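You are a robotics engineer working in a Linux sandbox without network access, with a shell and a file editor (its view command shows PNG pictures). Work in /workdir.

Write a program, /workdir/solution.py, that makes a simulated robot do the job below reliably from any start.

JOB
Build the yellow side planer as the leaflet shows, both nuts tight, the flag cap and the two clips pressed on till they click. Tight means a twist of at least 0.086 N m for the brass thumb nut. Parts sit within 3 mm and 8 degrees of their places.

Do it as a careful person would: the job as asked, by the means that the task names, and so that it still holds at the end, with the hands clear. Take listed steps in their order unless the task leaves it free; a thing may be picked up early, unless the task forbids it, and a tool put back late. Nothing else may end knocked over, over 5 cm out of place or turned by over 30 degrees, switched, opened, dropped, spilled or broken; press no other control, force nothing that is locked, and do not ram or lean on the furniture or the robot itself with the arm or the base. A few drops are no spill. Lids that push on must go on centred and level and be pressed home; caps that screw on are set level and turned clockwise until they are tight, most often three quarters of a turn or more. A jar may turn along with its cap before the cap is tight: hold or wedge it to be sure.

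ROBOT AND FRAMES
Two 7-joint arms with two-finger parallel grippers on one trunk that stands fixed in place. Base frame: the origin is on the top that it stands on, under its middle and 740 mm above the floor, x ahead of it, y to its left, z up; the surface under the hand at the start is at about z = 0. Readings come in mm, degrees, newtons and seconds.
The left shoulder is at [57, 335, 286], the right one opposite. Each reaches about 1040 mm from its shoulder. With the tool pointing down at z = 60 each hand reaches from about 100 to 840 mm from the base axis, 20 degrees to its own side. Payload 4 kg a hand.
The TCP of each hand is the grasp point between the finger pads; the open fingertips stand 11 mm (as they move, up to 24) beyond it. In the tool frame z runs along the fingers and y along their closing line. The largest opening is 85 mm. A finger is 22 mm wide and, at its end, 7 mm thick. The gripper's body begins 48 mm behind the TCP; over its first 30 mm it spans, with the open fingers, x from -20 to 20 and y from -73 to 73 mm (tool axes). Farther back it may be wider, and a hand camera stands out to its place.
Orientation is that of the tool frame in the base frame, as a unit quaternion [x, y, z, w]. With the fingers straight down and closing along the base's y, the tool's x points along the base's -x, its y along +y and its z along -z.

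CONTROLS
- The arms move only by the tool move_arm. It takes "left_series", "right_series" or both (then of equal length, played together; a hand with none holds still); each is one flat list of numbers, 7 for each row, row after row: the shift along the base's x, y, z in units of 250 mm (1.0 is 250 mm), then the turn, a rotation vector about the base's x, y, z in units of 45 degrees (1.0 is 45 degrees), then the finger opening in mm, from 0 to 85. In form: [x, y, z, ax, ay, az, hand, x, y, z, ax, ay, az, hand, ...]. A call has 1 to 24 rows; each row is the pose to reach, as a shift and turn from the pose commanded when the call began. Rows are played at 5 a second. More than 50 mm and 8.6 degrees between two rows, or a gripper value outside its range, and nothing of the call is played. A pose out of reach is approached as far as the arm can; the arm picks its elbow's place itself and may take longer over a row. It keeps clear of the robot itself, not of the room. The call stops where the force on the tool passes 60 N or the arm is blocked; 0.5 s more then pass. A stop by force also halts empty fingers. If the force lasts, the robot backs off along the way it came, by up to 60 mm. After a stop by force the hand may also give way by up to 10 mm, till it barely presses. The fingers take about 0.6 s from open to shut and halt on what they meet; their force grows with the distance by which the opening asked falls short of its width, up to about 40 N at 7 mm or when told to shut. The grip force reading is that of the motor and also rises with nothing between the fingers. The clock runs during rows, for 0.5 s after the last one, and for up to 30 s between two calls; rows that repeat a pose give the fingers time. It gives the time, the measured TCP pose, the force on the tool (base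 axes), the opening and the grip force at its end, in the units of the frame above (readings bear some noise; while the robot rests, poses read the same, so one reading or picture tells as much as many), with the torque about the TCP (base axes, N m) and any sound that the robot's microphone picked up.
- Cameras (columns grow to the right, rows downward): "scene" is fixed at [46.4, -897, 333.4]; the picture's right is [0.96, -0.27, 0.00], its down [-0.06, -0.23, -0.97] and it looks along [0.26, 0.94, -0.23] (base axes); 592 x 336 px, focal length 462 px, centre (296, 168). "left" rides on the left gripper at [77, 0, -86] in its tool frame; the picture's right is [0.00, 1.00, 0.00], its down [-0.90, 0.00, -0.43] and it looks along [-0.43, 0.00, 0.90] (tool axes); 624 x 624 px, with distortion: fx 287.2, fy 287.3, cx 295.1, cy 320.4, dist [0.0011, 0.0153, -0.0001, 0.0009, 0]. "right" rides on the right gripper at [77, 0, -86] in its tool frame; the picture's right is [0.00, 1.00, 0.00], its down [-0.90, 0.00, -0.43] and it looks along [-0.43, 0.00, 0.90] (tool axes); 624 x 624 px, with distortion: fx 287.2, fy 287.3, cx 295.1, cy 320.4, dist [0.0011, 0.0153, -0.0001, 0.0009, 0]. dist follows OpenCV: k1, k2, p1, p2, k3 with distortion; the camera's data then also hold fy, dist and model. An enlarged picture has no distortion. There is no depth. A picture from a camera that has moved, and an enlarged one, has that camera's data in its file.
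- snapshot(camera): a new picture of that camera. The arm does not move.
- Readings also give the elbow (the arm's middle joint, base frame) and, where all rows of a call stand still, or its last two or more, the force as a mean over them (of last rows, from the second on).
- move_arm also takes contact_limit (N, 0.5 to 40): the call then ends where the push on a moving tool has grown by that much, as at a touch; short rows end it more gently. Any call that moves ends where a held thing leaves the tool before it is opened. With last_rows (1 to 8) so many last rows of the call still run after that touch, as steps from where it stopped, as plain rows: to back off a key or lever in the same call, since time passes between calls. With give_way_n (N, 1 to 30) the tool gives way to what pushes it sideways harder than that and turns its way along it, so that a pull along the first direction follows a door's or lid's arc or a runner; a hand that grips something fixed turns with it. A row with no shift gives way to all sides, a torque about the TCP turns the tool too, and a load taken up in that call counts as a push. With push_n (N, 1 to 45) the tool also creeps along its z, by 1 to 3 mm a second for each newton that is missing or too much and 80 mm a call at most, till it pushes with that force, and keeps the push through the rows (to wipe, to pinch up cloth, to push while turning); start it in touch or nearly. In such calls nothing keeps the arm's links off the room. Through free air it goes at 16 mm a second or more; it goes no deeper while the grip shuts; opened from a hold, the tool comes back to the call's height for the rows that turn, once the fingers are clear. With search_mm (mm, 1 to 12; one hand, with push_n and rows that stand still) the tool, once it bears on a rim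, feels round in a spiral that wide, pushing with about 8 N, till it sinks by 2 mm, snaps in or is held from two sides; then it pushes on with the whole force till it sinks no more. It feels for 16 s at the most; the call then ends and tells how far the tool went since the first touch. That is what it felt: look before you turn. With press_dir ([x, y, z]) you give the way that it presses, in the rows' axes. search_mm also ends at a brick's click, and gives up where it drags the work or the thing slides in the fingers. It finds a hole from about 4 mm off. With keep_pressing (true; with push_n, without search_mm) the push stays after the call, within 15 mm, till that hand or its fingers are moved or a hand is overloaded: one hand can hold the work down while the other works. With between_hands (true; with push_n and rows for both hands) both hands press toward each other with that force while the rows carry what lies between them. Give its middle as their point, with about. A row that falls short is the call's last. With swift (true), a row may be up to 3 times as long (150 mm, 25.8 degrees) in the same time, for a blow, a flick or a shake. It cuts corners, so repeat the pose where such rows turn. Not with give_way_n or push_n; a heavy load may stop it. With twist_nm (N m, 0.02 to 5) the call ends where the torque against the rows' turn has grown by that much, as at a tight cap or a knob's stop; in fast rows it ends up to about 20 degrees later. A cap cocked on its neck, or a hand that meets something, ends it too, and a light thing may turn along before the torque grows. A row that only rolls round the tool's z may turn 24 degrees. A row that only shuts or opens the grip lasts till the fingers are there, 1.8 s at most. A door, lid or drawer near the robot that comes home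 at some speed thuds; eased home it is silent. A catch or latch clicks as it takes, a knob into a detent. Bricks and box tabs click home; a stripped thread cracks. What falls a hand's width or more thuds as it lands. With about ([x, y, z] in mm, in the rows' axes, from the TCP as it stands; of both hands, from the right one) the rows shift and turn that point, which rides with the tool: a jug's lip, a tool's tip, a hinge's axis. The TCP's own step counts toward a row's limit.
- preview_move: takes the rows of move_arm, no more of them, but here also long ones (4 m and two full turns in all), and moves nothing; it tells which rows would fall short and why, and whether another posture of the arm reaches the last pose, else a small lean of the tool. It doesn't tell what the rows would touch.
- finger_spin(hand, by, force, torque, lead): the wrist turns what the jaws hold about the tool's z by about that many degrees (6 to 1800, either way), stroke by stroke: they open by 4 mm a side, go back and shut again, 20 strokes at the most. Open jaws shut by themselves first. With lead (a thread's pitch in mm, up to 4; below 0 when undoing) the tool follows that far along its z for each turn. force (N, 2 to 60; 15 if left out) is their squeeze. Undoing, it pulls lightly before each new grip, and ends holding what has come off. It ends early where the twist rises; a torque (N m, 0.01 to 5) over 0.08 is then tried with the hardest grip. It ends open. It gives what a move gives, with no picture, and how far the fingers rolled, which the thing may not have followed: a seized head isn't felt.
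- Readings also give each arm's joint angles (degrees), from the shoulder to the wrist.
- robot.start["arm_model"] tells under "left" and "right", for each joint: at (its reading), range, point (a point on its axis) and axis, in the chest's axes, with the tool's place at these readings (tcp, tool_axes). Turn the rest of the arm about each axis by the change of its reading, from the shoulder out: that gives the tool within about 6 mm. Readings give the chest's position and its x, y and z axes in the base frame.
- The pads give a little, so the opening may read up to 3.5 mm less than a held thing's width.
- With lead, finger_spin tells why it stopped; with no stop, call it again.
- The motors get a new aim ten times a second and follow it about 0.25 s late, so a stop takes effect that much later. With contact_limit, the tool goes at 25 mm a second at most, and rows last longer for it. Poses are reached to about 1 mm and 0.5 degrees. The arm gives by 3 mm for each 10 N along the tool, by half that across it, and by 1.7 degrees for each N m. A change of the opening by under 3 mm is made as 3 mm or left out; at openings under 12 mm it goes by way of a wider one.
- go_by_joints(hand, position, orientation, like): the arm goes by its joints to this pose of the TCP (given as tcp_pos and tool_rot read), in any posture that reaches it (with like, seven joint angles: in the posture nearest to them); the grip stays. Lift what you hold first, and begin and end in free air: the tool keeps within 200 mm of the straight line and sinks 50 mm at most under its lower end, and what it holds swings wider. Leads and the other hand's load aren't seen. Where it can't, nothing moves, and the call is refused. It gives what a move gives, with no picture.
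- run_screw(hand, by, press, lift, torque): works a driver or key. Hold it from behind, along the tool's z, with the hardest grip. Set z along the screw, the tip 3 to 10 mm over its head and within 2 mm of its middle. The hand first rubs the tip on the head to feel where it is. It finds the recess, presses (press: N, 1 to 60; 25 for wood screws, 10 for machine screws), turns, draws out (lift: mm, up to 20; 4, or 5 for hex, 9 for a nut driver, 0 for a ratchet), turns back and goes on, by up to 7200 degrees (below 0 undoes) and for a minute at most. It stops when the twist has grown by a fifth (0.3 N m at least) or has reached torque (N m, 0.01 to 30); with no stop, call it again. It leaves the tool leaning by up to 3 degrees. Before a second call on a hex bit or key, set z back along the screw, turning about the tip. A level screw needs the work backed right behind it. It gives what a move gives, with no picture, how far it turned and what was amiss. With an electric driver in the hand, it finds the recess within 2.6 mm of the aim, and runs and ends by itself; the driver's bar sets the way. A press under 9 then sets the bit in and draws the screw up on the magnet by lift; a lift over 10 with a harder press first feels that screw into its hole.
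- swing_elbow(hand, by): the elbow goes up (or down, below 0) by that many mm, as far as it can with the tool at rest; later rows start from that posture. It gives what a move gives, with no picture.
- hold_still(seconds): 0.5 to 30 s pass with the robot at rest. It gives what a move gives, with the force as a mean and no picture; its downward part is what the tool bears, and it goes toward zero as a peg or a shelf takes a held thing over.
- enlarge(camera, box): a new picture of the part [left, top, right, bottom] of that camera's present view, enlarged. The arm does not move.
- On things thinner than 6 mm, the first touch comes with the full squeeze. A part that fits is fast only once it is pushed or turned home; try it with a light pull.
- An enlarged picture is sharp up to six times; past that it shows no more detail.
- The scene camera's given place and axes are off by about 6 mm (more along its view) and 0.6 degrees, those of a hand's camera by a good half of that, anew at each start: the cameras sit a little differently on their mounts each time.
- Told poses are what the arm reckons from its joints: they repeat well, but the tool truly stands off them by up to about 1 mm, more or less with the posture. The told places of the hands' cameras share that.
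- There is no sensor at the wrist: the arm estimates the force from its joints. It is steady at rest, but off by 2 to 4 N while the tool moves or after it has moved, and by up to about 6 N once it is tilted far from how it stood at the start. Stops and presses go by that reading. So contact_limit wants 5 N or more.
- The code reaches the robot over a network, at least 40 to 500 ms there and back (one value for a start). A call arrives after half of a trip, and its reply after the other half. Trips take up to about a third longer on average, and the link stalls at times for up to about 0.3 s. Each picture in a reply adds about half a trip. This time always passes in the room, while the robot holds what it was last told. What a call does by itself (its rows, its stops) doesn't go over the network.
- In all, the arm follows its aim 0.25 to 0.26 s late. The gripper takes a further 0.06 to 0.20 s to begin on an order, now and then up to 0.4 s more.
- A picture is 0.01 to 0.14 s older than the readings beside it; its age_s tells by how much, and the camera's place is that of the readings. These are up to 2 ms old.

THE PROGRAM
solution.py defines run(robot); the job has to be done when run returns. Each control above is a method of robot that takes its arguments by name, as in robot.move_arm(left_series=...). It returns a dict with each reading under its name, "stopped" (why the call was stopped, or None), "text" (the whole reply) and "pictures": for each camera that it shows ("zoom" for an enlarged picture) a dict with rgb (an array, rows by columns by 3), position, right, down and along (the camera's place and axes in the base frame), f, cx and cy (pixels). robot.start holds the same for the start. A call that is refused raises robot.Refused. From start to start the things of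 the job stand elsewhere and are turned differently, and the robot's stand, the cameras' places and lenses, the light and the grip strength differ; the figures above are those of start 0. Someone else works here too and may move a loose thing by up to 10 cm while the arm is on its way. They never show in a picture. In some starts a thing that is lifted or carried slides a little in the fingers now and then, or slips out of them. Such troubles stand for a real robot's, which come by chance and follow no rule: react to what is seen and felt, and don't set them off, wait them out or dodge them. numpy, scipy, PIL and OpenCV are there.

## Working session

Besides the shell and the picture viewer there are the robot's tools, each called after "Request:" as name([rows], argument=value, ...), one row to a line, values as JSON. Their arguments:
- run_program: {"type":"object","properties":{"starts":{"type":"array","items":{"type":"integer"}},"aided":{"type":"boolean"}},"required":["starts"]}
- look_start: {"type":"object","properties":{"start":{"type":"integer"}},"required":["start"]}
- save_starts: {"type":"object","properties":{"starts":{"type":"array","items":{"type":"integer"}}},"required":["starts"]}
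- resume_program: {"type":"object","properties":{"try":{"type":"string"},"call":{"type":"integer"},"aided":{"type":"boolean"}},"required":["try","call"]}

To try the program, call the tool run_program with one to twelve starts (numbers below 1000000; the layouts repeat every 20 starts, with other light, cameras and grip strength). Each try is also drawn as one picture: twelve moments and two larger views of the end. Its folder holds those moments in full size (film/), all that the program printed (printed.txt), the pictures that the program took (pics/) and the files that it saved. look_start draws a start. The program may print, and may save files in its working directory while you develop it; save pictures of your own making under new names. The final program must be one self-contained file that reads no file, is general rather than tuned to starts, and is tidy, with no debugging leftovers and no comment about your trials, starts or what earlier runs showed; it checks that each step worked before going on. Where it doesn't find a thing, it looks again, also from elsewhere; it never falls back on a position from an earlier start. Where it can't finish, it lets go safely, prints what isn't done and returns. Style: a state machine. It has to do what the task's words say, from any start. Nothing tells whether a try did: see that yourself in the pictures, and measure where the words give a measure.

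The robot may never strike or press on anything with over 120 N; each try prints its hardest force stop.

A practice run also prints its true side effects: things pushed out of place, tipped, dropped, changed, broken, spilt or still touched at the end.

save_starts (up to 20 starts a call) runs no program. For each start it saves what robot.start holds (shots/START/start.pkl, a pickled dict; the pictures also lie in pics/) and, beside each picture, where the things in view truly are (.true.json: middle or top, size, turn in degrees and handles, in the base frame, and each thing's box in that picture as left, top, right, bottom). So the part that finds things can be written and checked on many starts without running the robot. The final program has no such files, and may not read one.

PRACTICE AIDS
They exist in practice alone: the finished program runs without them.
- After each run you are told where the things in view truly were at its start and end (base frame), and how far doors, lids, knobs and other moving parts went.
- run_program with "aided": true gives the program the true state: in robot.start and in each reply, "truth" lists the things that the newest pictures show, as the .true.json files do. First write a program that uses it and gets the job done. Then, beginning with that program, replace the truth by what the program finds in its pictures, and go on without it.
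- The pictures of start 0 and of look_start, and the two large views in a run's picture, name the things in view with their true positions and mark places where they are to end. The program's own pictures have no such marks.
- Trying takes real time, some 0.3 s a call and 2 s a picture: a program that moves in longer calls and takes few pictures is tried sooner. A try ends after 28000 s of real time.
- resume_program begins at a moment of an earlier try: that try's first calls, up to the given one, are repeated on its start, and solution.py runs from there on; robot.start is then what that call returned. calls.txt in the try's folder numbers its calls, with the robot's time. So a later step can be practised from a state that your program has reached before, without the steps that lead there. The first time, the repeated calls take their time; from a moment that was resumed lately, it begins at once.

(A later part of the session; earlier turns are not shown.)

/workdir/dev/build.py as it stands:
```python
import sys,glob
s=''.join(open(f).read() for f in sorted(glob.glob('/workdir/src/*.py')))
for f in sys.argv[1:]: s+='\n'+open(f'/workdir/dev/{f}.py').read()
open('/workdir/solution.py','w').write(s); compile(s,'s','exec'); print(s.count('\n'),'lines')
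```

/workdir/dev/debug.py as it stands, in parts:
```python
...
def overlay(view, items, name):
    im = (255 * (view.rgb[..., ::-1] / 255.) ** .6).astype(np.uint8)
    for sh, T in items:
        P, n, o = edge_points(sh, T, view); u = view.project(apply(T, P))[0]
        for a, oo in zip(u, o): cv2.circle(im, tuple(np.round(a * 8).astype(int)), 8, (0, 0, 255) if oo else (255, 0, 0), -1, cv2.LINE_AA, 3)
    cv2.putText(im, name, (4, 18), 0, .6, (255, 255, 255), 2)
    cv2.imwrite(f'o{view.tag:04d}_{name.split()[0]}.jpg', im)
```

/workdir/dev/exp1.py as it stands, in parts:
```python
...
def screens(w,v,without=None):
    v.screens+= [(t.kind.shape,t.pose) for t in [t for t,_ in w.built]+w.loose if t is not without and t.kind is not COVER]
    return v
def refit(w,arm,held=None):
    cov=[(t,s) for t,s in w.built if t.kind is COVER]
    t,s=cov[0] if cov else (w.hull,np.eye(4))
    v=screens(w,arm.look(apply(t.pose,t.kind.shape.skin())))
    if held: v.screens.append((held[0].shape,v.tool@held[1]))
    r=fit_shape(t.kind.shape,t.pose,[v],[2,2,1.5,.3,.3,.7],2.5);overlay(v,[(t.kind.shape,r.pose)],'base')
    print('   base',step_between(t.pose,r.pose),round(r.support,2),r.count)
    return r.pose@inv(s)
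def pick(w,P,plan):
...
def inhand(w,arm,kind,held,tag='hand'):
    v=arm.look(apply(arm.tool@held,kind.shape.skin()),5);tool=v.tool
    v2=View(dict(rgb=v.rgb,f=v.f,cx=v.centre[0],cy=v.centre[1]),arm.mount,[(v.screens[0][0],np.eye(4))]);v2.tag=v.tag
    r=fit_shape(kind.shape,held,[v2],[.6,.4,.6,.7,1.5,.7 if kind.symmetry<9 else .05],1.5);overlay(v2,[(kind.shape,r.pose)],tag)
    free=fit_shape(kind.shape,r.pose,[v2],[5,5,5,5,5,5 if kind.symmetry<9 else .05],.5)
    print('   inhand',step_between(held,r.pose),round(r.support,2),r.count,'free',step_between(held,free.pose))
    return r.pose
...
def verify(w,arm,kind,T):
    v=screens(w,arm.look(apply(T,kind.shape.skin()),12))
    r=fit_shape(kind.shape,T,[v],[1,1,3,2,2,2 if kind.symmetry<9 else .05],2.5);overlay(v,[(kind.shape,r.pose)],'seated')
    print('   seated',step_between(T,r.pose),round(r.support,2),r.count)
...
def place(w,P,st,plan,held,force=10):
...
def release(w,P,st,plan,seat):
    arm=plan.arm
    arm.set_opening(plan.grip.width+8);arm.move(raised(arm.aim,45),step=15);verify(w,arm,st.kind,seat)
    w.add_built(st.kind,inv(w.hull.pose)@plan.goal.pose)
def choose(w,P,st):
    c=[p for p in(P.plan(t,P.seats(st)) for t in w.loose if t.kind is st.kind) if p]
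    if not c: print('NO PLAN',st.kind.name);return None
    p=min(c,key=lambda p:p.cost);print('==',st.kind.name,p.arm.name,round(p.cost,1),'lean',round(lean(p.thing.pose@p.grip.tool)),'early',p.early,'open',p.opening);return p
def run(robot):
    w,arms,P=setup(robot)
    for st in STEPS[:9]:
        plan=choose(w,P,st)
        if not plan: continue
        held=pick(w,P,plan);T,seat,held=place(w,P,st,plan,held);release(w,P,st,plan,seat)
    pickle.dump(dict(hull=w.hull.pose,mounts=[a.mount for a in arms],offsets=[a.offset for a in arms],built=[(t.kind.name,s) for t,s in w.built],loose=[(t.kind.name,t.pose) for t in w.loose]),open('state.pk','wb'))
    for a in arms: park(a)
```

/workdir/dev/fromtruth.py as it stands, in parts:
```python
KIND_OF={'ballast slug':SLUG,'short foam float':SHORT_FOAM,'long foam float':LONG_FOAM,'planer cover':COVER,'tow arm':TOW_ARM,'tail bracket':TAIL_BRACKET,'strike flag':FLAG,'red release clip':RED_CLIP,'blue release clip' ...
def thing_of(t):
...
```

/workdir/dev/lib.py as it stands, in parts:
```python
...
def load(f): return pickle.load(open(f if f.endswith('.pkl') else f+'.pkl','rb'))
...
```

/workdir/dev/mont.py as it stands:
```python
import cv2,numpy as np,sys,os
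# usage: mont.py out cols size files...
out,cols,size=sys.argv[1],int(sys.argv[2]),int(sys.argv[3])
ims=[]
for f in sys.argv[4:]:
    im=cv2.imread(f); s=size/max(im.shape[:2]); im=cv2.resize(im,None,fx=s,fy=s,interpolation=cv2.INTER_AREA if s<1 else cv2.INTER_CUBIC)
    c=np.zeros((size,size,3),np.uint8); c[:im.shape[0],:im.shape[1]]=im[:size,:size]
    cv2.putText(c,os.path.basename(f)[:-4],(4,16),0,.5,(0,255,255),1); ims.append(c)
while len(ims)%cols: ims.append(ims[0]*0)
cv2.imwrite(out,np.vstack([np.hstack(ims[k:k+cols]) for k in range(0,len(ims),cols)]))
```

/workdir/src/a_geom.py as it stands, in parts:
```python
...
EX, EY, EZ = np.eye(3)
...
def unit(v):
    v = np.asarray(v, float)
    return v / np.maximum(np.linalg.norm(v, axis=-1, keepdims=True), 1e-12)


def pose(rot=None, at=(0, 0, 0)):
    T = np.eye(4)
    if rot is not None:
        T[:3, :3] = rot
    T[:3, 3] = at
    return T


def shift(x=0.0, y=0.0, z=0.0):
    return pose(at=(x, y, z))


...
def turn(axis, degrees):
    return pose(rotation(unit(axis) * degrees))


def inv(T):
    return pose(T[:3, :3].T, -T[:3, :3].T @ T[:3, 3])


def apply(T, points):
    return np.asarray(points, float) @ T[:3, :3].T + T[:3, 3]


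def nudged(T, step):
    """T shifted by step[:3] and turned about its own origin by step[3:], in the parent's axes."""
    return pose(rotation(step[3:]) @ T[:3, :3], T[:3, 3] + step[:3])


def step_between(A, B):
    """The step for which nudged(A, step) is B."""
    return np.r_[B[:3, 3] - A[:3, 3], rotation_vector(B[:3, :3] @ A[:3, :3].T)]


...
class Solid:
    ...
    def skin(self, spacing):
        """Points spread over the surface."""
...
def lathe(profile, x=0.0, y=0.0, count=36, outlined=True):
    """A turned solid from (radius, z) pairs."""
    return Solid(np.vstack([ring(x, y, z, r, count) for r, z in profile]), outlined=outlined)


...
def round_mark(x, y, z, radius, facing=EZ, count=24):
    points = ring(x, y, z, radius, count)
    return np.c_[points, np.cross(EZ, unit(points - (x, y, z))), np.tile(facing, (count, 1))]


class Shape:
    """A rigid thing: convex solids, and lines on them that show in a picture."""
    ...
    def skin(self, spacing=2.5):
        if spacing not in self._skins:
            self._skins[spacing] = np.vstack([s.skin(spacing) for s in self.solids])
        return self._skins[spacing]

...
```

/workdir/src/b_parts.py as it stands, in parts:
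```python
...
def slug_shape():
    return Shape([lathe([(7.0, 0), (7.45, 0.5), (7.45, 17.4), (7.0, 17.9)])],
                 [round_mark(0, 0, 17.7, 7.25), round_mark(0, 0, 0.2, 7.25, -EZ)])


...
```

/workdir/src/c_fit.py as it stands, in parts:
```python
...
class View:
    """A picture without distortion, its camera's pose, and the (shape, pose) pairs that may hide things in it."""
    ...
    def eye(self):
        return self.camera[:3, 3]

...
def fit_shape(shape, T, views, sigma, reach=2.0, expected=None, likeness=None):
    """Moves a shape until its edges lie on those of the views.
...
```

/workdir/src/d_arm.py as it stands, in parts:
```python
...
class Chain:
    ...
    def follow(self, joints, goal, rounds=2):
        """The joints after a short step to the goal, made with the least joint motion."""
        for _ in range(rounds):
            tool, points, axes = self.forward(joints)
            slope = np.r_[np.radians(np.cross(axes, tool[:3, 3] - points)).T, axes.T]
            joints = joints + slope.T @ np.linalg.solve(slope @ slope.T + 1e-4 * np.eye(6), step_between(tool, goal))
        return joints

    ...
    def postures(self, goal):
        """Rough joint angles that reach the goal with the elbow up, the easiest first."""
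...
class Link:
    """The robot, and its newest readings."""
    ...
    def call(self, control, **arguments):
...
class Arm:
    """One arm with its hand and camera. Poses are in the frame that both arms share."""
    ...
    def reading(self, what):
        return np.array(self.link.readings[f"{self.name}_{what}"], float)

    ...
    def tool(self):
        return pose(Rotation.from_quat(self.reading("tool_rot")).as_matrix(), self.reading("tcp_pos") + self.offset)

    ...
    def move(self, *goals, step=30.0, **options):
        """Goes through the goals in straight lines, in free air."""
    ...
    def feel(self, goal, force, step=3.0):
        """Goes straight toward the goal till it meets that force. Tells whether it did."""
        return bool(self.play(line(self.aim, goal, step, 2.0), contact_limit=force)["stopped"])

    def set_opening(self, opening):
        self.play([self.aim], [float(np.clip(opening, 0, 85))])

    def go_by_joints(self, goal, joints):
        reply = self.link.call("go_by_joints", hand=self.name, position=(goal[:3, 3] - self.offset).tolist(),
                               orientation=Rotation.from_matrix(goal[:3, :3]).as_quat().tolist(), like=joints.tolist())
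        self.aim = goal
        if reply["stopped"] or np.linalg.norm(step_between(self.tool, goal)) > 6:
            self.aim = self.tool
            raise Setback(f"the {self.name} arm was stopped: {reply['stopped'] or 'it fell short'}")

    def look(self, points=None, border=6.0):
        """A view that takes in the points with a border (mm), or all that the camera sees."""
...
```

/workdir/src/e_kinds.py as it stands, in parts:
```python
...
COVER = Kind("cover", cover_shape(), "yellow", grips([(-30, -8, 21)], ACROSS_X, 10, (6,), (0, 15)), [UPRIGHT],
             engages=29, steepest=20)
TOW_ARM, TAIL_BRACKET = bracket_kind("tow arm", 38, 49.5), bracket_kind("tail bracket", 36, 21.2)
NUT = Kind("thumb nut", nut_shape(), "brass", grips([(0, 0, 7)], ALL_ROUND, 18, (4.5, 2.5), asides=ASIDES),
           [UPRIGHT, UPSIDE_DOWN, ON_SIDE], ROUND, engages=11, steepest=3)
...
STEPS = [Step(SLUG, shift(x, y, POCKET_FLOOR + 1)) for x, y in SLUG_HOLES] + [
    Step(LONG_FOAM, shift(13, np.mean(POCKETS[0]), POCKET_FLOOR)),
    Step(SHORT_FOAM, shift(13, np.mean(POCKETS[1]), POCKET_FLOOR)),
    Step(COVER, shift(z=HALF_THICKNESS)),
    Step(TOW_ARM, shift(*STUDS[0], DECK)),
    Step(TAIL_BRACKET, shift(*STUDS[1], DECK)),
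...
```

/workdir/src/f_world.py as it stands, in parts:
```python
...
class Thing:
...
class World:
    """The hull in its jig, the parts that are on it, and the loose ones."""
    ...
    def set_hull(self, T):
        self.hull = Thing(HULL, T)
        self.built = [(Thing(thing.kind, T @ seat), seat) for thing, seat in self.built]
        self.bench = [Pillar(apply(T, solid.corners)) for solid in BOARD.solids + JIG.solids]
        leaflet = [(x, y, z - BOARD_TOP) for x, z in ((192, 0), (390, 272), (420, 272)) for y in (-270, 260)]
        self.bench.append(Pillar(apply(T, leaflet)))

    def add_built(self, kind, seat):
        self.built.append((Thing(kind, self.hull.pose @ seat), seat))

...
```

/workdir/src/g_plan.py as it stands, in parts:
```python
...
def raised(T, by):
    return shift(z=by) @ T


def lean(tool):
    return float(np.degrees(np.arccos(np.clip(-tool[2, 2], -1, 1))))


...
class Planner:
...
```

View /workdir/v/m.png

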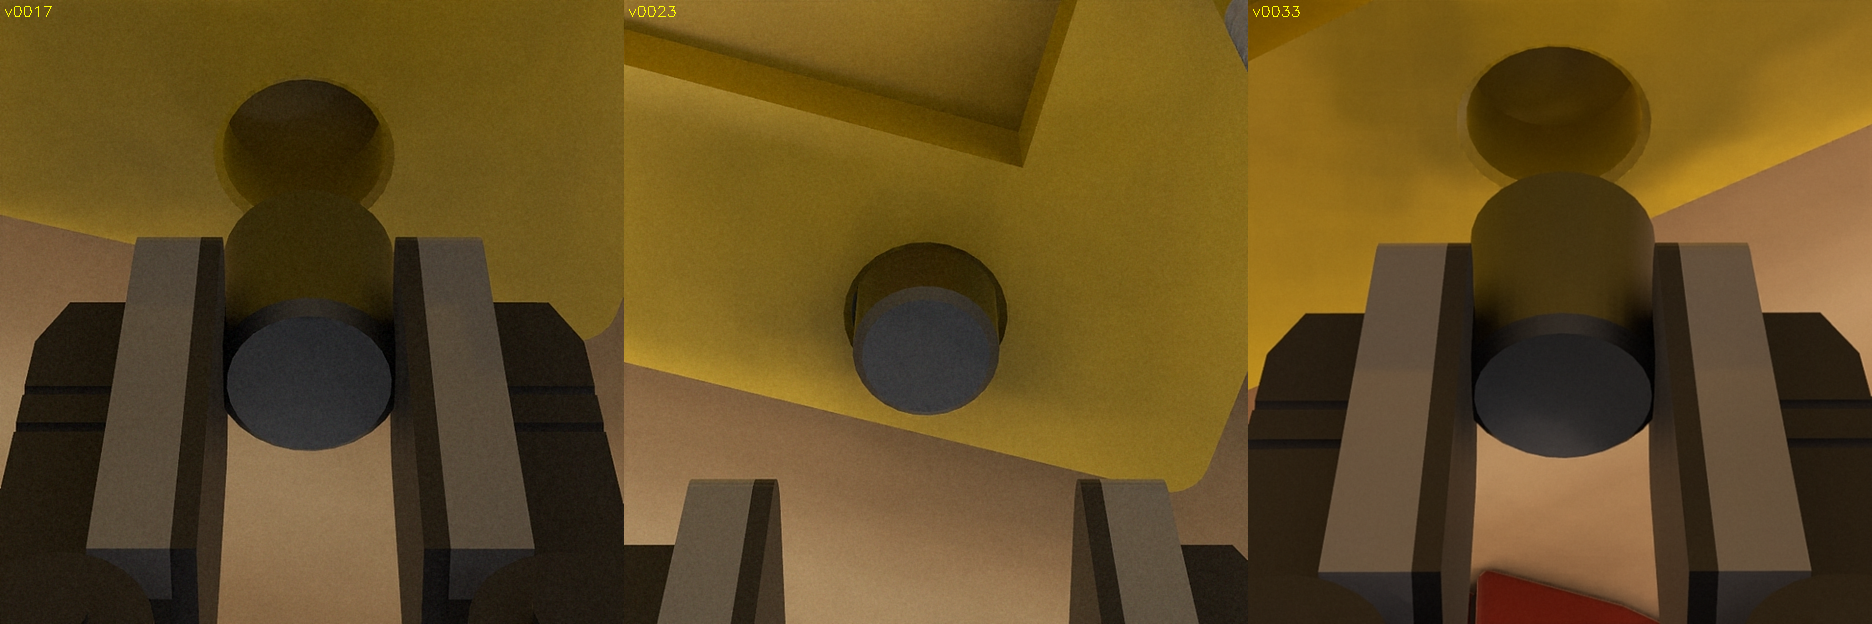

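```bash
cd /workdir && head -3 runs/005_start0/calls.txt | cut -c1-150; sed -n 100,103p runs/005_start0/calls.txt | cut -c1-120; python3 - <<'E'
s=open('/workdir/dev/exp1.py').read()
i=s.index('def run(robot)')
open('/workdir/dev/explib.py','w').write(s[:i]+'''
def restore(robot,path,start=0):
    s0=pickle.load(open(f'/workdir/shots/{start}/start.pkl','rb'));d=pickle.load(open(path,'rb'))
    for k in('arm_model','pictures'):
        if not robot.start.get(k) or k=='pictures': robot.start[k]=s0[k]
    link=Link(robot);arms=[Arm(link,h) for h in('left','right')]
    for a,m,o in zip(arms,d['mounts'],d['offsets']):
        a.mount=m;a.offset=o;a.aim=a.tool
        if a.reading('finger_force')>10: a.opening=0.
    K={k.name:k for k in KIND_OF.values()}
    w=World(d['hull']);w.loose=[Thing(K[n],T) for n,T in d['loose']]
    for n,s in d['built']: w.add_built(K[n],s)
    return w,arms,Planner(w,arms)
def save(w,arms,name='state.pk'):
    pickle.dump(dict(hull=w.hull.pose,mounts=[a.mount for a in arms],offsets=[a.offset for a in arms],built=[(t.kind.name,s) for t,s in w.built],loose=[(t.kind.name,t.pose) for t in w.loose]),open(name,'wb'))
def aim_camera(arm,target,direction,dist,roll=0):
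    z=unit(direction);x=unit(np.cross(z,EZ))*(-1 if not roll else 1);C=pose(np.c_[x,np.cross(z,x),z],np.array(target)-z*dist)
    return C@inv(arm.mount)
def goto(arm,T):
    ps=arm.chain.postures(T);arm.go_by_joints(T,arm.chain.follow(ps[0][1],T,4))
''')
E
cat > dev/exp2.py <<'E'
def run(robot):
    print(list(robot.start.keys()))
    w,(L,R),P=restore(robot,'/workdir/runs/005_start0/state.pk')
    T=aim_camera(R,(320,-130,40),(0.35,1,-0.22),260)
    goto(R,raised(T,100));R.move(T)
    box=[(285,-165,31),(375,-165,55),(285,-100,31)]
    R.look(box,10)
    for f in(15,25):
        L.feel(raised(L.aim,-11),f,2);print('z',L.tool[:3,3])
    R.look(box,10)
    L.move(raised(L.aim,60),step=10)
    R.look(box,30)
    L.move(raised(L.aim,130))
    T=aim_camera(R,(330,-40,230),(0.1,1,0.25),330)
    R.look(apply(L.tool,[(x,y,40) for x in(-130,130) for y in(-80,80)]))
    L.move(nudged(L.aim,np.r_[0,0,0,-35,0,0]))
    R.look(apply(L.tool,[(x,y,40) for x in(-130,130) for y in(-80,80)]))
    R.look(apply(L.tool,[(x,y,40) for x in(-130,0) for y in(-80,80)]))
    R.look(apply(L.tool,[(x,y,40) for x in(0,130) for y in(-80,80)]))
E
python3 dev/build.py debug fromtruth explib exp2
```

```text
1 8.8 s go_by_joints
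2 12.3 s go_by_joints
3 12.6 s enlarge
100 207.6 s move_arm
101 210.5 s move_arm
102 211.7 s move_arm
103 213.1 s move_arm
1341 lines
```

Request:
resume_program(try="005_start0", call=101)

```text
start 0: the program crashed; ended at 211 s after 0 calls; force stops 0; side effects: pl cover is still touched; picture: runs/006_start0/film.png
truly, at the start (base frame, mm): ballast slug middle [190.0, 150.0, 9.0], turned -174.0 degrees; ballast slug middle [196.0, 221.0, 9.0], turned 10.0 degrees; ballast slug middle [282.0, 214.0, 27.0], turned 62.0 degrees; short foam float middle [335.0, 300.0, 27.0], turned -90.0 degrees; long foam float middle [335.0, 180.0, 27.0], turned -90.0 degrees; planer cover middle [448.0, 211.0, 33.0], turned 89.0 degrees; tow arm middle [472.0, -8.0, 48.0], turned -37.0 degrees; tail bracket middle [494.0, -303.0, 34.0], turned 35.0 degrees; strike flag middle [377.0, -294.0, 31.0], turned -180.0 degrees; red release clip middle [214.0, -39.0, 25.0], turned 115.0 degrees; blue release clip middle [284.0, -398.0, 25.0], turned 159.0 degrees; brass thumb nut middle [413.0, -118.0, 25.0], turned -86.0 degrees; brass thumb nut middle [212.0, -125.0, 25.0], turned 117.0 degrees; flag cap middle [152.0, -14.0, 6.0], turned 167.0 degrees; planer hull middle [330.0, -40.0, 39.0], turned -90.0 degrees; planer leaflet middle [638.0, -43.0, 133.0], turned -90.0 degrees
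truly, at the end (base frame, mm): ballast slug middle [298.0, -130.0, 31.0], turned -175.0 degrees; ballast slug middle [298.0, -79.0, 31.0], turned 60.0 degrees; short foam float middle [344.0, 25.0, 31.0], turned -91.0 degrees; long foam float middle [343.0, -78.0, 31.0], turned -90.0 degrees; planer cover middle [331.0, -41.0, 58.0], turned -89.0 degrees; tow arm middle [472.0, -8.0, 48.0], turned -37.0 degrees; tail bracket middle [494.0, -303.0, 34.0], turned 35.0 degrees; strike flag middle [377.0, -294.0, 31.0], turned -180.0 degrees; red release clip middle [214.0, -39.0, 25.0], turned 115.0 degrees; blue release clip middle [284.0, -398.0, 25.0], turned 159.0 degrees; brass thumb nut middle [413.0, -118.0, 25.0], turned -86.0 degrees; brass thumb nut middle [212.0, -125.0, 25.0], turned 117.0 degrees; flag cap middle [152.0, -14.0, 6.0], turned 167.0 degrees; planer hull middle [330.0, -40.0, 39.0], turned -91.0 degrees; planer project board middle [360.0, -40.0, 14.0], turned -90.0 degrees; planer leaflet middle [638.0, -43.0, 133.0], turned -90.0 degrees
['stopped', 'text', 'time', 'left_tcp_pos', 'left_tool_rot', 'left_ft_force', 'left_moment', 'left_grip_width', 'left_finger_force', 'left_joint angles', 'left_elbow', 'right_tcp_pos', 'right_tool_rot', 'right_ft_force', 'right_moment', 'right_grip_width', 'right_finger_force', 'right_joint angles', 'right_elbow', "left joints allow a turn about the tool's z of", 'chest position', 'chest axes', 'stopped in row 11 (left hand)', 'pictures', 'arm_model']
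Traceback (most recent call last):
  File "solution.py", line 1327, in run
    goto(R,raised(T,100));R.move(T)
    ~~~~^^^^^^^^^^^^^^^^^
  File "solution.py", line 1321, in goto
    ps=arm.chain.postures(T);arm.go_by_joints(T,arm.chain.follow(ps[0][1],T,4))
                                                                 ~~^^^
IndexError: list index out of range
```

```bash
cd /workdir && python3 - <<'E'
s=open('/workdir/src/b_parts.py').read()
s=s.replace('''    return Shape([lathe([(7.0, 0), (7.45, 0.5), (7.45, 17.4), (7.0, 17.9)])],
                 [round_mark(0, 0, 17.7, 7.25), round_mark(0, 0, 0.2, 7.25, -EZ)])''','''    return Shape([lathe([(6.7, 0), (7.45, 1.5), (7.45, 16.5), (6.7, 18)])],
                 [round_mark(0, 0, 18, 6.7), round_mark(0, 0, 0, 6.7, -EZ)])''')
open('/workdir/src/b_parts.py','w').write(s)
E
cat > dev/exp2.py <<'E'
def run(robot):
    w,(L,R),P=restore(robot,'/workdir/runs/005_start0/state.pk')
    w.built=[b for b in w.built if b[0].kind not in(COVER,TOW_ARM,TAIL_BRACKET)]
    w.loose+=[thing_of(dict(name='tow arm',centre=[472,-8,48],yaw=-37,tilt=0,foot_top_z=[18])),thing_of(dict(name='tail bracket',centre=[494,-303,34],yaw=35,tilt=0,foot_top_z=[18]))]
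    L.move(raised(L.aim,60),step=10)
    g=[g for g in COVER.grips if lean(g.tool)<1 and g.tool[1,0]>.9][0];st=STEPS[6]
    held=inv(g.tool)
    v=L.look();v2=View(dict(rgb=v.rgb,f=v.f,cx=v.centre[0],cy=v.centre[1]),L.mount,[(v.screens[0][0],np.eye(4))]);v2.tag=v.tag
    r=max((fit_shape(COVER.shape,held@shift(-30,-8,21)@turn(EX,a)@shift(30,8,-21),[v2],[2,1,2,1,6,1],3) for a in(0,-3,-6,3)),key=lambda r:r.support);overlay(v2,[(COVER.shape,r.pose)],'hand')
    print('slid',step_between(held,r.pose),r.support);held=r.pose
    T=w.hull.pose@st.seat@inv(held)
    L.move(shift(90,0,75)@T)
    H=refit(w,L,(COVER,held));held=inhand(w,L,COVER,held)
    T=H@st.seat@inv(held)
    L.move(raised(T,50),raised(T,32),step=20);print('   err above',step_between(raised(T,32),L.tool))
    print(L.feel(raised(T,-2),10),step_between(T,L.tool));inhand(w,L,COVER,held)
    w.set_hull(H)
    L.set_opening(18);L.move(raised(L.aim,45),step=15);verify(w,L,COVER,H@st.seat);w.add_built(COVER,st.seat)
    for st in STEPS[7:9]:
        plan=choose(w,P,st)
        held=pick(w,P,plan);T,seat,held=place(w,P,st,plan,held);release(w,P,st,plan,seat)
    st=STEPS[10];plan=choose(w,P,st);arm=plan.arm
    held=pick(w,P,plan);T,seat,held=place(w,P,st,plan,held,6)
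    save(w,(L,R));pickle.dump((arm.name,T,seat,held),open('nut.pk','wb'))
    inhand(w,arm,NUT,held)
    for by in(60,90,180,720,1800,1800):
        q=arm.joints;r=arm.link.call('finger_spin',hand=arm.name,by=by,force=15,torque=0.12,lead=0.8);arm.aim=arm.tool;print('dq',arm.joints-q,step_between(T,arm.tool))
        arm.look(apply(seat,NUT.shape.skin()),15)
E
python3 dev/build.py debug fromtruth explib exp2; cat > dev/log.sh <<'E'
#!/bin/bash
# compact log: dev/log.sh run [all]
f=$(ls -d /workdir/runs/$1*)/printed.txt
if [ -z "$2" ]; then sed 's/; the commanded pose.*//' $f | grep -v -E '^  #[0-9]+ t[0-9]+ (go_by_|move_a[0-9]+) [lr]  p.* g[0-9.]+ (dq\[.*\])? ?$' | cut -c1-330; else sed 's/; the commanded pose.*//' $f | cut -c1-330; fi
E
chmod +x dev/log.sh
```

```text
1350 lines
```

Request:
resume_program(try="005_start0", call=101)

```text
start 0: the program ran to its end; ended at 500 s after 70 calls; force stops 0; side effects: pl nut2 is still touched; picture: runs/007_start0/film.png
truly, at the start (base frame, mm): ballast slug middle [190.0, 150.0, 9.0], turned -174.0 degrees; ballast slug middle [196.0, 221.0, 9.0], turned 10.0 degrees; ballast slug middle [282.0, 214.0, 27.0], turned 62.0 degrees; short foam float middle [335.0, 300.0, 27.0], turned -90.0 degrees; long foam float middle [335.0, 180.0, 27.0], turned -90.0 degrees; planer cover middle [448.0, 211.0, 33.0], turned 89.0 degrees; tow arm middle [472.0, -8.0, 48.0], turned -37.0 degrees; tail bracket middle [494.0, -303.0, 34.0], turned 35.0 degrees; strike flag middle [377.0, -294.0, 31.0], turned -180.0 degrees; red release clip middle [214.0, -39.0, 25.0], turned 115.0 degrees; blue release clip middle [284.0, -398.0, 25.0], turned 159.0 degrees; brass thumb nut middle [413.0, -118.0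, 25.0], turned -86.0 degrees; brass thumb nut middle [212.0, -125.0, 25.0], turned 117.0 degrees; flag cap middle [152.0, -14.0, 6.0], turned 167.0 degrees; planer hull middle [330.0, -40.0, 39.0], turned -90.0 degrees; planer leaflet middle [638.0, -43.0, 133.0], turned -90.0 degrees
truly, at the end (base frame, mm): long foam float middle [343.0, -76.0, 31.0], turned -90.0 degrees; planer cover middle [330.0, -39.0, 47.0], turned -90.0 degrees; tow arm middle [344.0, 9.0, 74.0], turned -91.0 degrees; tail bracket middle [343.0, -129.0, 60.0], turned -92.0 degrees; strike flag middle [377.0, -294.0, 31.0], turned -180.0 degrees; red release clip middle [214.0, -39.0, 25.0], turned 115.0 degrees; blue release clip middle [284.0, -398.0, 25.0], turned 159.0 degrees; brass thumb nut middle [413.0, -118.0, 25.0], turned -86.0 degrees; brass thumb nut middle [342.0, -147.0, 57.0], turned 147.0 degrees; flag cap middle [152.0, -14.0, 6.0], turned 167.0 degrees; planer hull middle [330.0, -39.0, 39.0], turned -90.0 degrees; planer project board middle [360.0, -40.0, 14.0], turned -90.0 degrees; planer leaflet middle [638.0, -43.0, 133.0], turned -90.0 degrees; blue fishing t-shirt middle [405.0, -559.0, 35.0], its own corners (two of the hem, then the upper outer ends) [[410.0, -478.0, 2.0], [428.0, -554.0, 1.0], [307.0, -575.0, 1.0], [478.0, -498.0, 3.0]], the middle of its top edge [353.0, -651.0, 2.0], 17% lying open
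l  p[ 340.3 -147.   104.3] F[ 0.1  0.9 -1. ] M[-0.3, 0.11, -0.07] w17.7 g39.6  
   posture [  60.2   43.9    1.4   79.9   -1.4   56.2 -132.5] predicted [  59.4   44.1    0.3   79.6   -0.4   56.2 -133.3]
   inhand [-0.  0. -0.  0. -0.  0.] 0.95 111 free [ 0.   0.1 -0.1 -0.1 -0.2  0. ]
   base [-0.   0.6  0.1  0.1  0.   0.6] 0.99 163
  #56 t316 move_a2 l  p[ 341.5 -146.8   91. ] F[-1.4  0.4 -0.7] M[-0.17, -0.2, 0.06] w17.7 g39.9  
   err above [-0.1  0.3 -1.  -0.   0.1 -0.1]
  #57 t318 move_a6 l {'contact_limit': 6} p[ 341.6 -147.5   84.4] F[-1.8  0.5 -0.3] M[-0.31, -0.36, 0.08] w17.7 g39.5  stopped in row 6 (left hand): the force on the tool changed by as much as was asked; the commanded pose now lies on the row's line, as far along as the tool got
   down True [ 0.  -0.4  6.4 -0.1  0.1 -0.1]
   inhand [ 0. -0. -0.  0. -0. -0.] 0.95 111 free [ 0.1 -0.  -0.1  0.3  0.  -0. ]
  #59 t325 finger l {'by': 60, 'force': 15, 'torque': 0.12, 'lead': 0.8} p[ 341.1 -147.3   84.4] F[-0.3 -0.6  0. ] M[0.03, -0.12, 0.09] w26.4 g0.1  fingers rolled: 60.0 | strokes: 1
dq [-5.1  0.5 -9.3 -0.5  8.2  0.5 53.7] [ -0.5  -0.2   6.4  -0.1   0.1 -60.2]
  #61 t333 finger l {'by': 90, 'force': 15, 'torque': 0.12, 'lead': 0.8} p[ 341.  -146.6   84.3] F[-0.6 -0.2  0.4] M[-0.01, -0.24, -0.05] w26.4 g0.1  fingers rolled: 90.0 | strokes: 2
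dq [ -9.2   2.4 -17.2  -0.3  15.6   2.2  78.5] [  -0.6    0.5    6.3   -0.3    0.  -150.1]
  #63 t343 finger l {'by': 180, 'force': 15, 'torque': 0.12, 'lead': 0.8} p[ 340.7 -147.2   83.4] F[-0.5 -0.6 -1.8] M[-0.09, -0.07, 0.06] w26.4 g0.1  fingers rolled: 180.0 | strokes: 2
dq [-13.7  11.  -32.2  -0.5  28.9  11.9 160.9] [-0.9 -0.1  5.4  0.1 -0.1 30.1]
  #65 t400 finger l {'by': 720, 'force': 15, 'torque': 0.12, 'lead': 0.8} p[ 339.6 -146.1   82.2] F[-0.8 -0.5 -0.4] M[-0.12, -0.22, 0.04] w26.4 g0.1  fingers rolled: 720.0 | strokes: 5
dq [ 1.4 -1.6  3.3  0.5 -2.3 -1.7  1.3] [-2.   1.   4.2  0.1 -0.8 29.7]
  #67 t471 finger l {'by': 1800, 'force': 15, 'torque': 0.12, 'lead': 0.8} p[ 339.6 -147.5   82.2] F[-1.2 -0.7 -0.8] M[-0.04, -0.23, -0.05] w26.0 g0.1  fingers rolled: 900.0 | strokes: 6
dq [-0.4  0.1 -0.5  0.4  0.5 -0.6  0.4] [-2.  -0.4  4.2 -0.5 -0.5 28.8]
  #69 t500 finger l {'by': 1800, 'force': 15, 'torque': 0.12, 'lead': 0.8} p[ 340.3 -147.3   86.8] F[ 0.6 -0.2  0.6] M[0.07, 0.01, -0.03] w0.0 g29.8  fingers rolled: 143.0 | strokes: 2 | stopped: the grip shut on nothing
dq [  5.9  -5.8  14.   -0.3 -12.2  -5.2 -56.6] [-1.3 -0.2  8.8 -0.5 -1.  93.1]
```

```bash
cd /workdir && dev/log.sh 007 | head -48 | cut -c1-170; python3 dev/mont.py v/m.png 6 330 $(ls runs/007_start0/o*.jpg | grep -v pre | tail -12) runs/007_start0/v00{60,62,64,66,68,70}.png
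```

```text
slid [-1.6  1.4 -0.2 -0.6 -4.1  0.2] 0.9731287921281705
   base [-0.1  0.   0.1 -0.1  0.  -0.9] 0.99 139
   inhand [ 0.1  0.1  0.1 -0.3 -0.1  0. ] 0.95 200 free [ 0.2  0.1  0.5 -1.1 -0.1 -0. ]
   err above [ 0.6  0.  -0.3  0.9  0.6  0.4]
  #7 t221 move_a12 l {'contact_limit': 10} p[298.3 -48.8  71.1] F[-2.1 -0.1  5.3] M[-0.02, -0.16, 0.06] w9.9 g39.3  
False [ 0.2 -0.4  0.4  0.6  0.5  0.4]
   inhand [-0.1 -0.1  0.3  0.1 -0.6 -0.1] 0.93 201 free [ 0.1 -0.2  0.8 -0.9 -0.6 -0.1]
   seated [-0.   0.7 -0.6  0.1 -0.1  0.5] 0.95 276
== tow arm left 0.3 lean 0 early 0.0 open 24.0
   pre tow arm [ 0.1  0.1 -0.1  0.1  0.  -0.5] 0.92 279
  #17 t239 move_a5 l {'contact_limit': 10} p[455.2   4.1  65.2] F[-1.2  0.5 -0.3] M[-0.2, -0.22, 0.1] w23.9 g0.0  
   held vs plan [-0.2  0.  -0.1  0.1 -0.1  0.1]
   posture [ 34.8  28.9 -16.6 108.   11.4  44.6  33.2] predicted [ 34.9  29.1 -16.2 107.8  10.9  44.6  33.8]
   inhand [-0.5 -0.   0.3  0.2 -0.3 -0. ] 0.97 215 free [-0.6 -0.1  0.5  0.2 -0.2 -0. ]
   base [-0.8  0.6 -0.1  0.1 -0.   0.4] 0.99 202
   err above [-0.6  0.1 -0.4  0.1 -0.1  0.1]
  #23 t249 move_a7 l {'contact_limit': 10} p[342.2  28.   92.4] F[-1.8  1.2  6.4] M[-0.12, -0.06, 0.13] w12.1 g39.9  
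   down False [ 0.2 -0.6  0.6  0.3 -0.1  0.1]
   seated [ 0.2 -0.2  0.1  0.1 -0.1  0.1] 0.92 260
== tail bracket right 0.4 lean 0 early 0.0 open 24.0
   pre tail bracket [ 0.4  0.1 -0.1  0.  -0.  -0.5] 0.94 283
  #33 t266 move_a5 r {'contact_limit': 10} p[ 478.9 -313.2   49.5] F[0.6 1.5 0. ] M[-0.19, 0.07, -0.09] w23.6 g0.2  
   held vs plan [-0.  -0.  -0.1  0.1 -0.2 -0.1]
   posture [  64.2   26.6   35.3  120.6  -23.3   39.6 -104.3] predicted [  63.4   26.7   34.5  120.7  -23.4   39.4 -104.2]
   inhand [-0.4  0.  -0.2  0.  -0.1  0. ] 0.99 224 free [-0.4  0.  -0.2  0.  -0.1  0.1]
   base [ 0.5  0.2 -0.1  0.  -0.   0.8] 0.97 137
   err above [-0.3  0.1 -0.1 -0.   0.2 -0.3]
  #41 t284 move_a7 r {'contact_limit': 10} p[ 344.  -112.2   76.4] F[-1.1  1.   0. ] M[-0.42, -0.1, 0.21] w12.1 g39.9  stopped in row 7 (right hand): the force on the too
   down True [ 0.2 -0.3  0.7 -0.   0.2 -0.3]
   seated [-0.2  0.3  0.2 -0.2 -0.1 -0.3] 0.96 259
== thumb nut left 0.3 lean 0 early 0.0 open 30.0
   pre thumb nut [ 0.1  0.9 -0.  -0.  -0.   0. ] 0.89 119
  #51 t310 move_a5 l {'contact_limit': 10} p[ 211.4 -124.    47.3] F[-0.4 -0.1 -0.8] M[-0.07, -0.1, 0.1] w29.4 g0.1  
   held vs plan [ 0.1  0.  -0.1 -0.1  0.1  0.1]
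   posture [  60.2   43.9    1.4   79.9   -1.4   56.2 -132.5] predicted [  59.4   44.1    0.3   79.6   -0.4   56.2 -133.3]
   inhand [-0.  0. -0.  0. -0.  0.] 0.95 111 free [ 0.   0.1 -0.1 -0.1 -0.2  0. ]
   base [-0.   0.6  0.1  0.1  0.   0.6] 0.99 163
   err above [-0.1  0.3 -1.  -0.   0.1 -0.1]
  #57 t318 move_a6 l {'contact_limit': 6} p[ 341.6 -147.5   84.4] F[-1.8  0.5 -0.3] M[-0.31, -0.36, 0.08] w17.7 g39.5  stopped in row 6 (left hand): the force on the tool
   down True [ 0.  -0.4  6.4 -0.1  0.1 -0.1]
   inhand [ 0. -0. -0.  0. -0. -0.] 0.95 111 free [ 0.1 -0.  -0.1  0.3  0.  -0. ]
  #59 t325 finger l {'by': 60, 'force': 15, 'torque': 0.12, 'lead': 0.8} p[ 341.1 -147.3   84.4] F[-0.3 -0.6  0. ] M[0.03, -0.12, 0.09] w26.4 g0.1  fingers rolled: 60.0 |
dq [-5.1  0.5 -9.3 -0.5  8.2  0.5 53.7] [ -0.5  -0.2   6.4  -0.1   0.1 -60.2]
  #61 t333 finger l {'by': 90, 'force': 15, 'torque': 0.12, 'lead': 0.8} p[ 341.  -146.6   84.3] F[-0.6 -0.2  0.4] M[-0.01, -0.24, -0.05] w26.4 g0.1  fingers rolled: 90.0
dq [ -9.2   2.4 -17.2  -0.3  15.6   2.2  78.5] [  -0.6    0.5    6.3   -0.3    0.  -150.1]
  #63 t343 finger l {'by': 180, 'force': 15, 'torque': 0.12, 'lead': 0.8} p[ 340.7 -147.2   83.4] F[-0.5 -0.6 -1.8] M[-0.09, -0.07, 0.06] w26.4 g0.1  fingers rolled: 180.
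dq [-13.7  11.  -32.2  -0.5  28.9  11.9 160.9] [-0.9 -0.1  5.4  0.1 -0.1 30.1]
  #65 t400 finger l {'by': 720, 'force': 15, 'torque': 0.12, 'lead': 0.8} p[ 339.6 -146.1   82.2] F[-0.8 -0.5 -0.4] M[-0.12, -0.22, 0.04] w26.4 g0.1  fingers rolled: 720.
```

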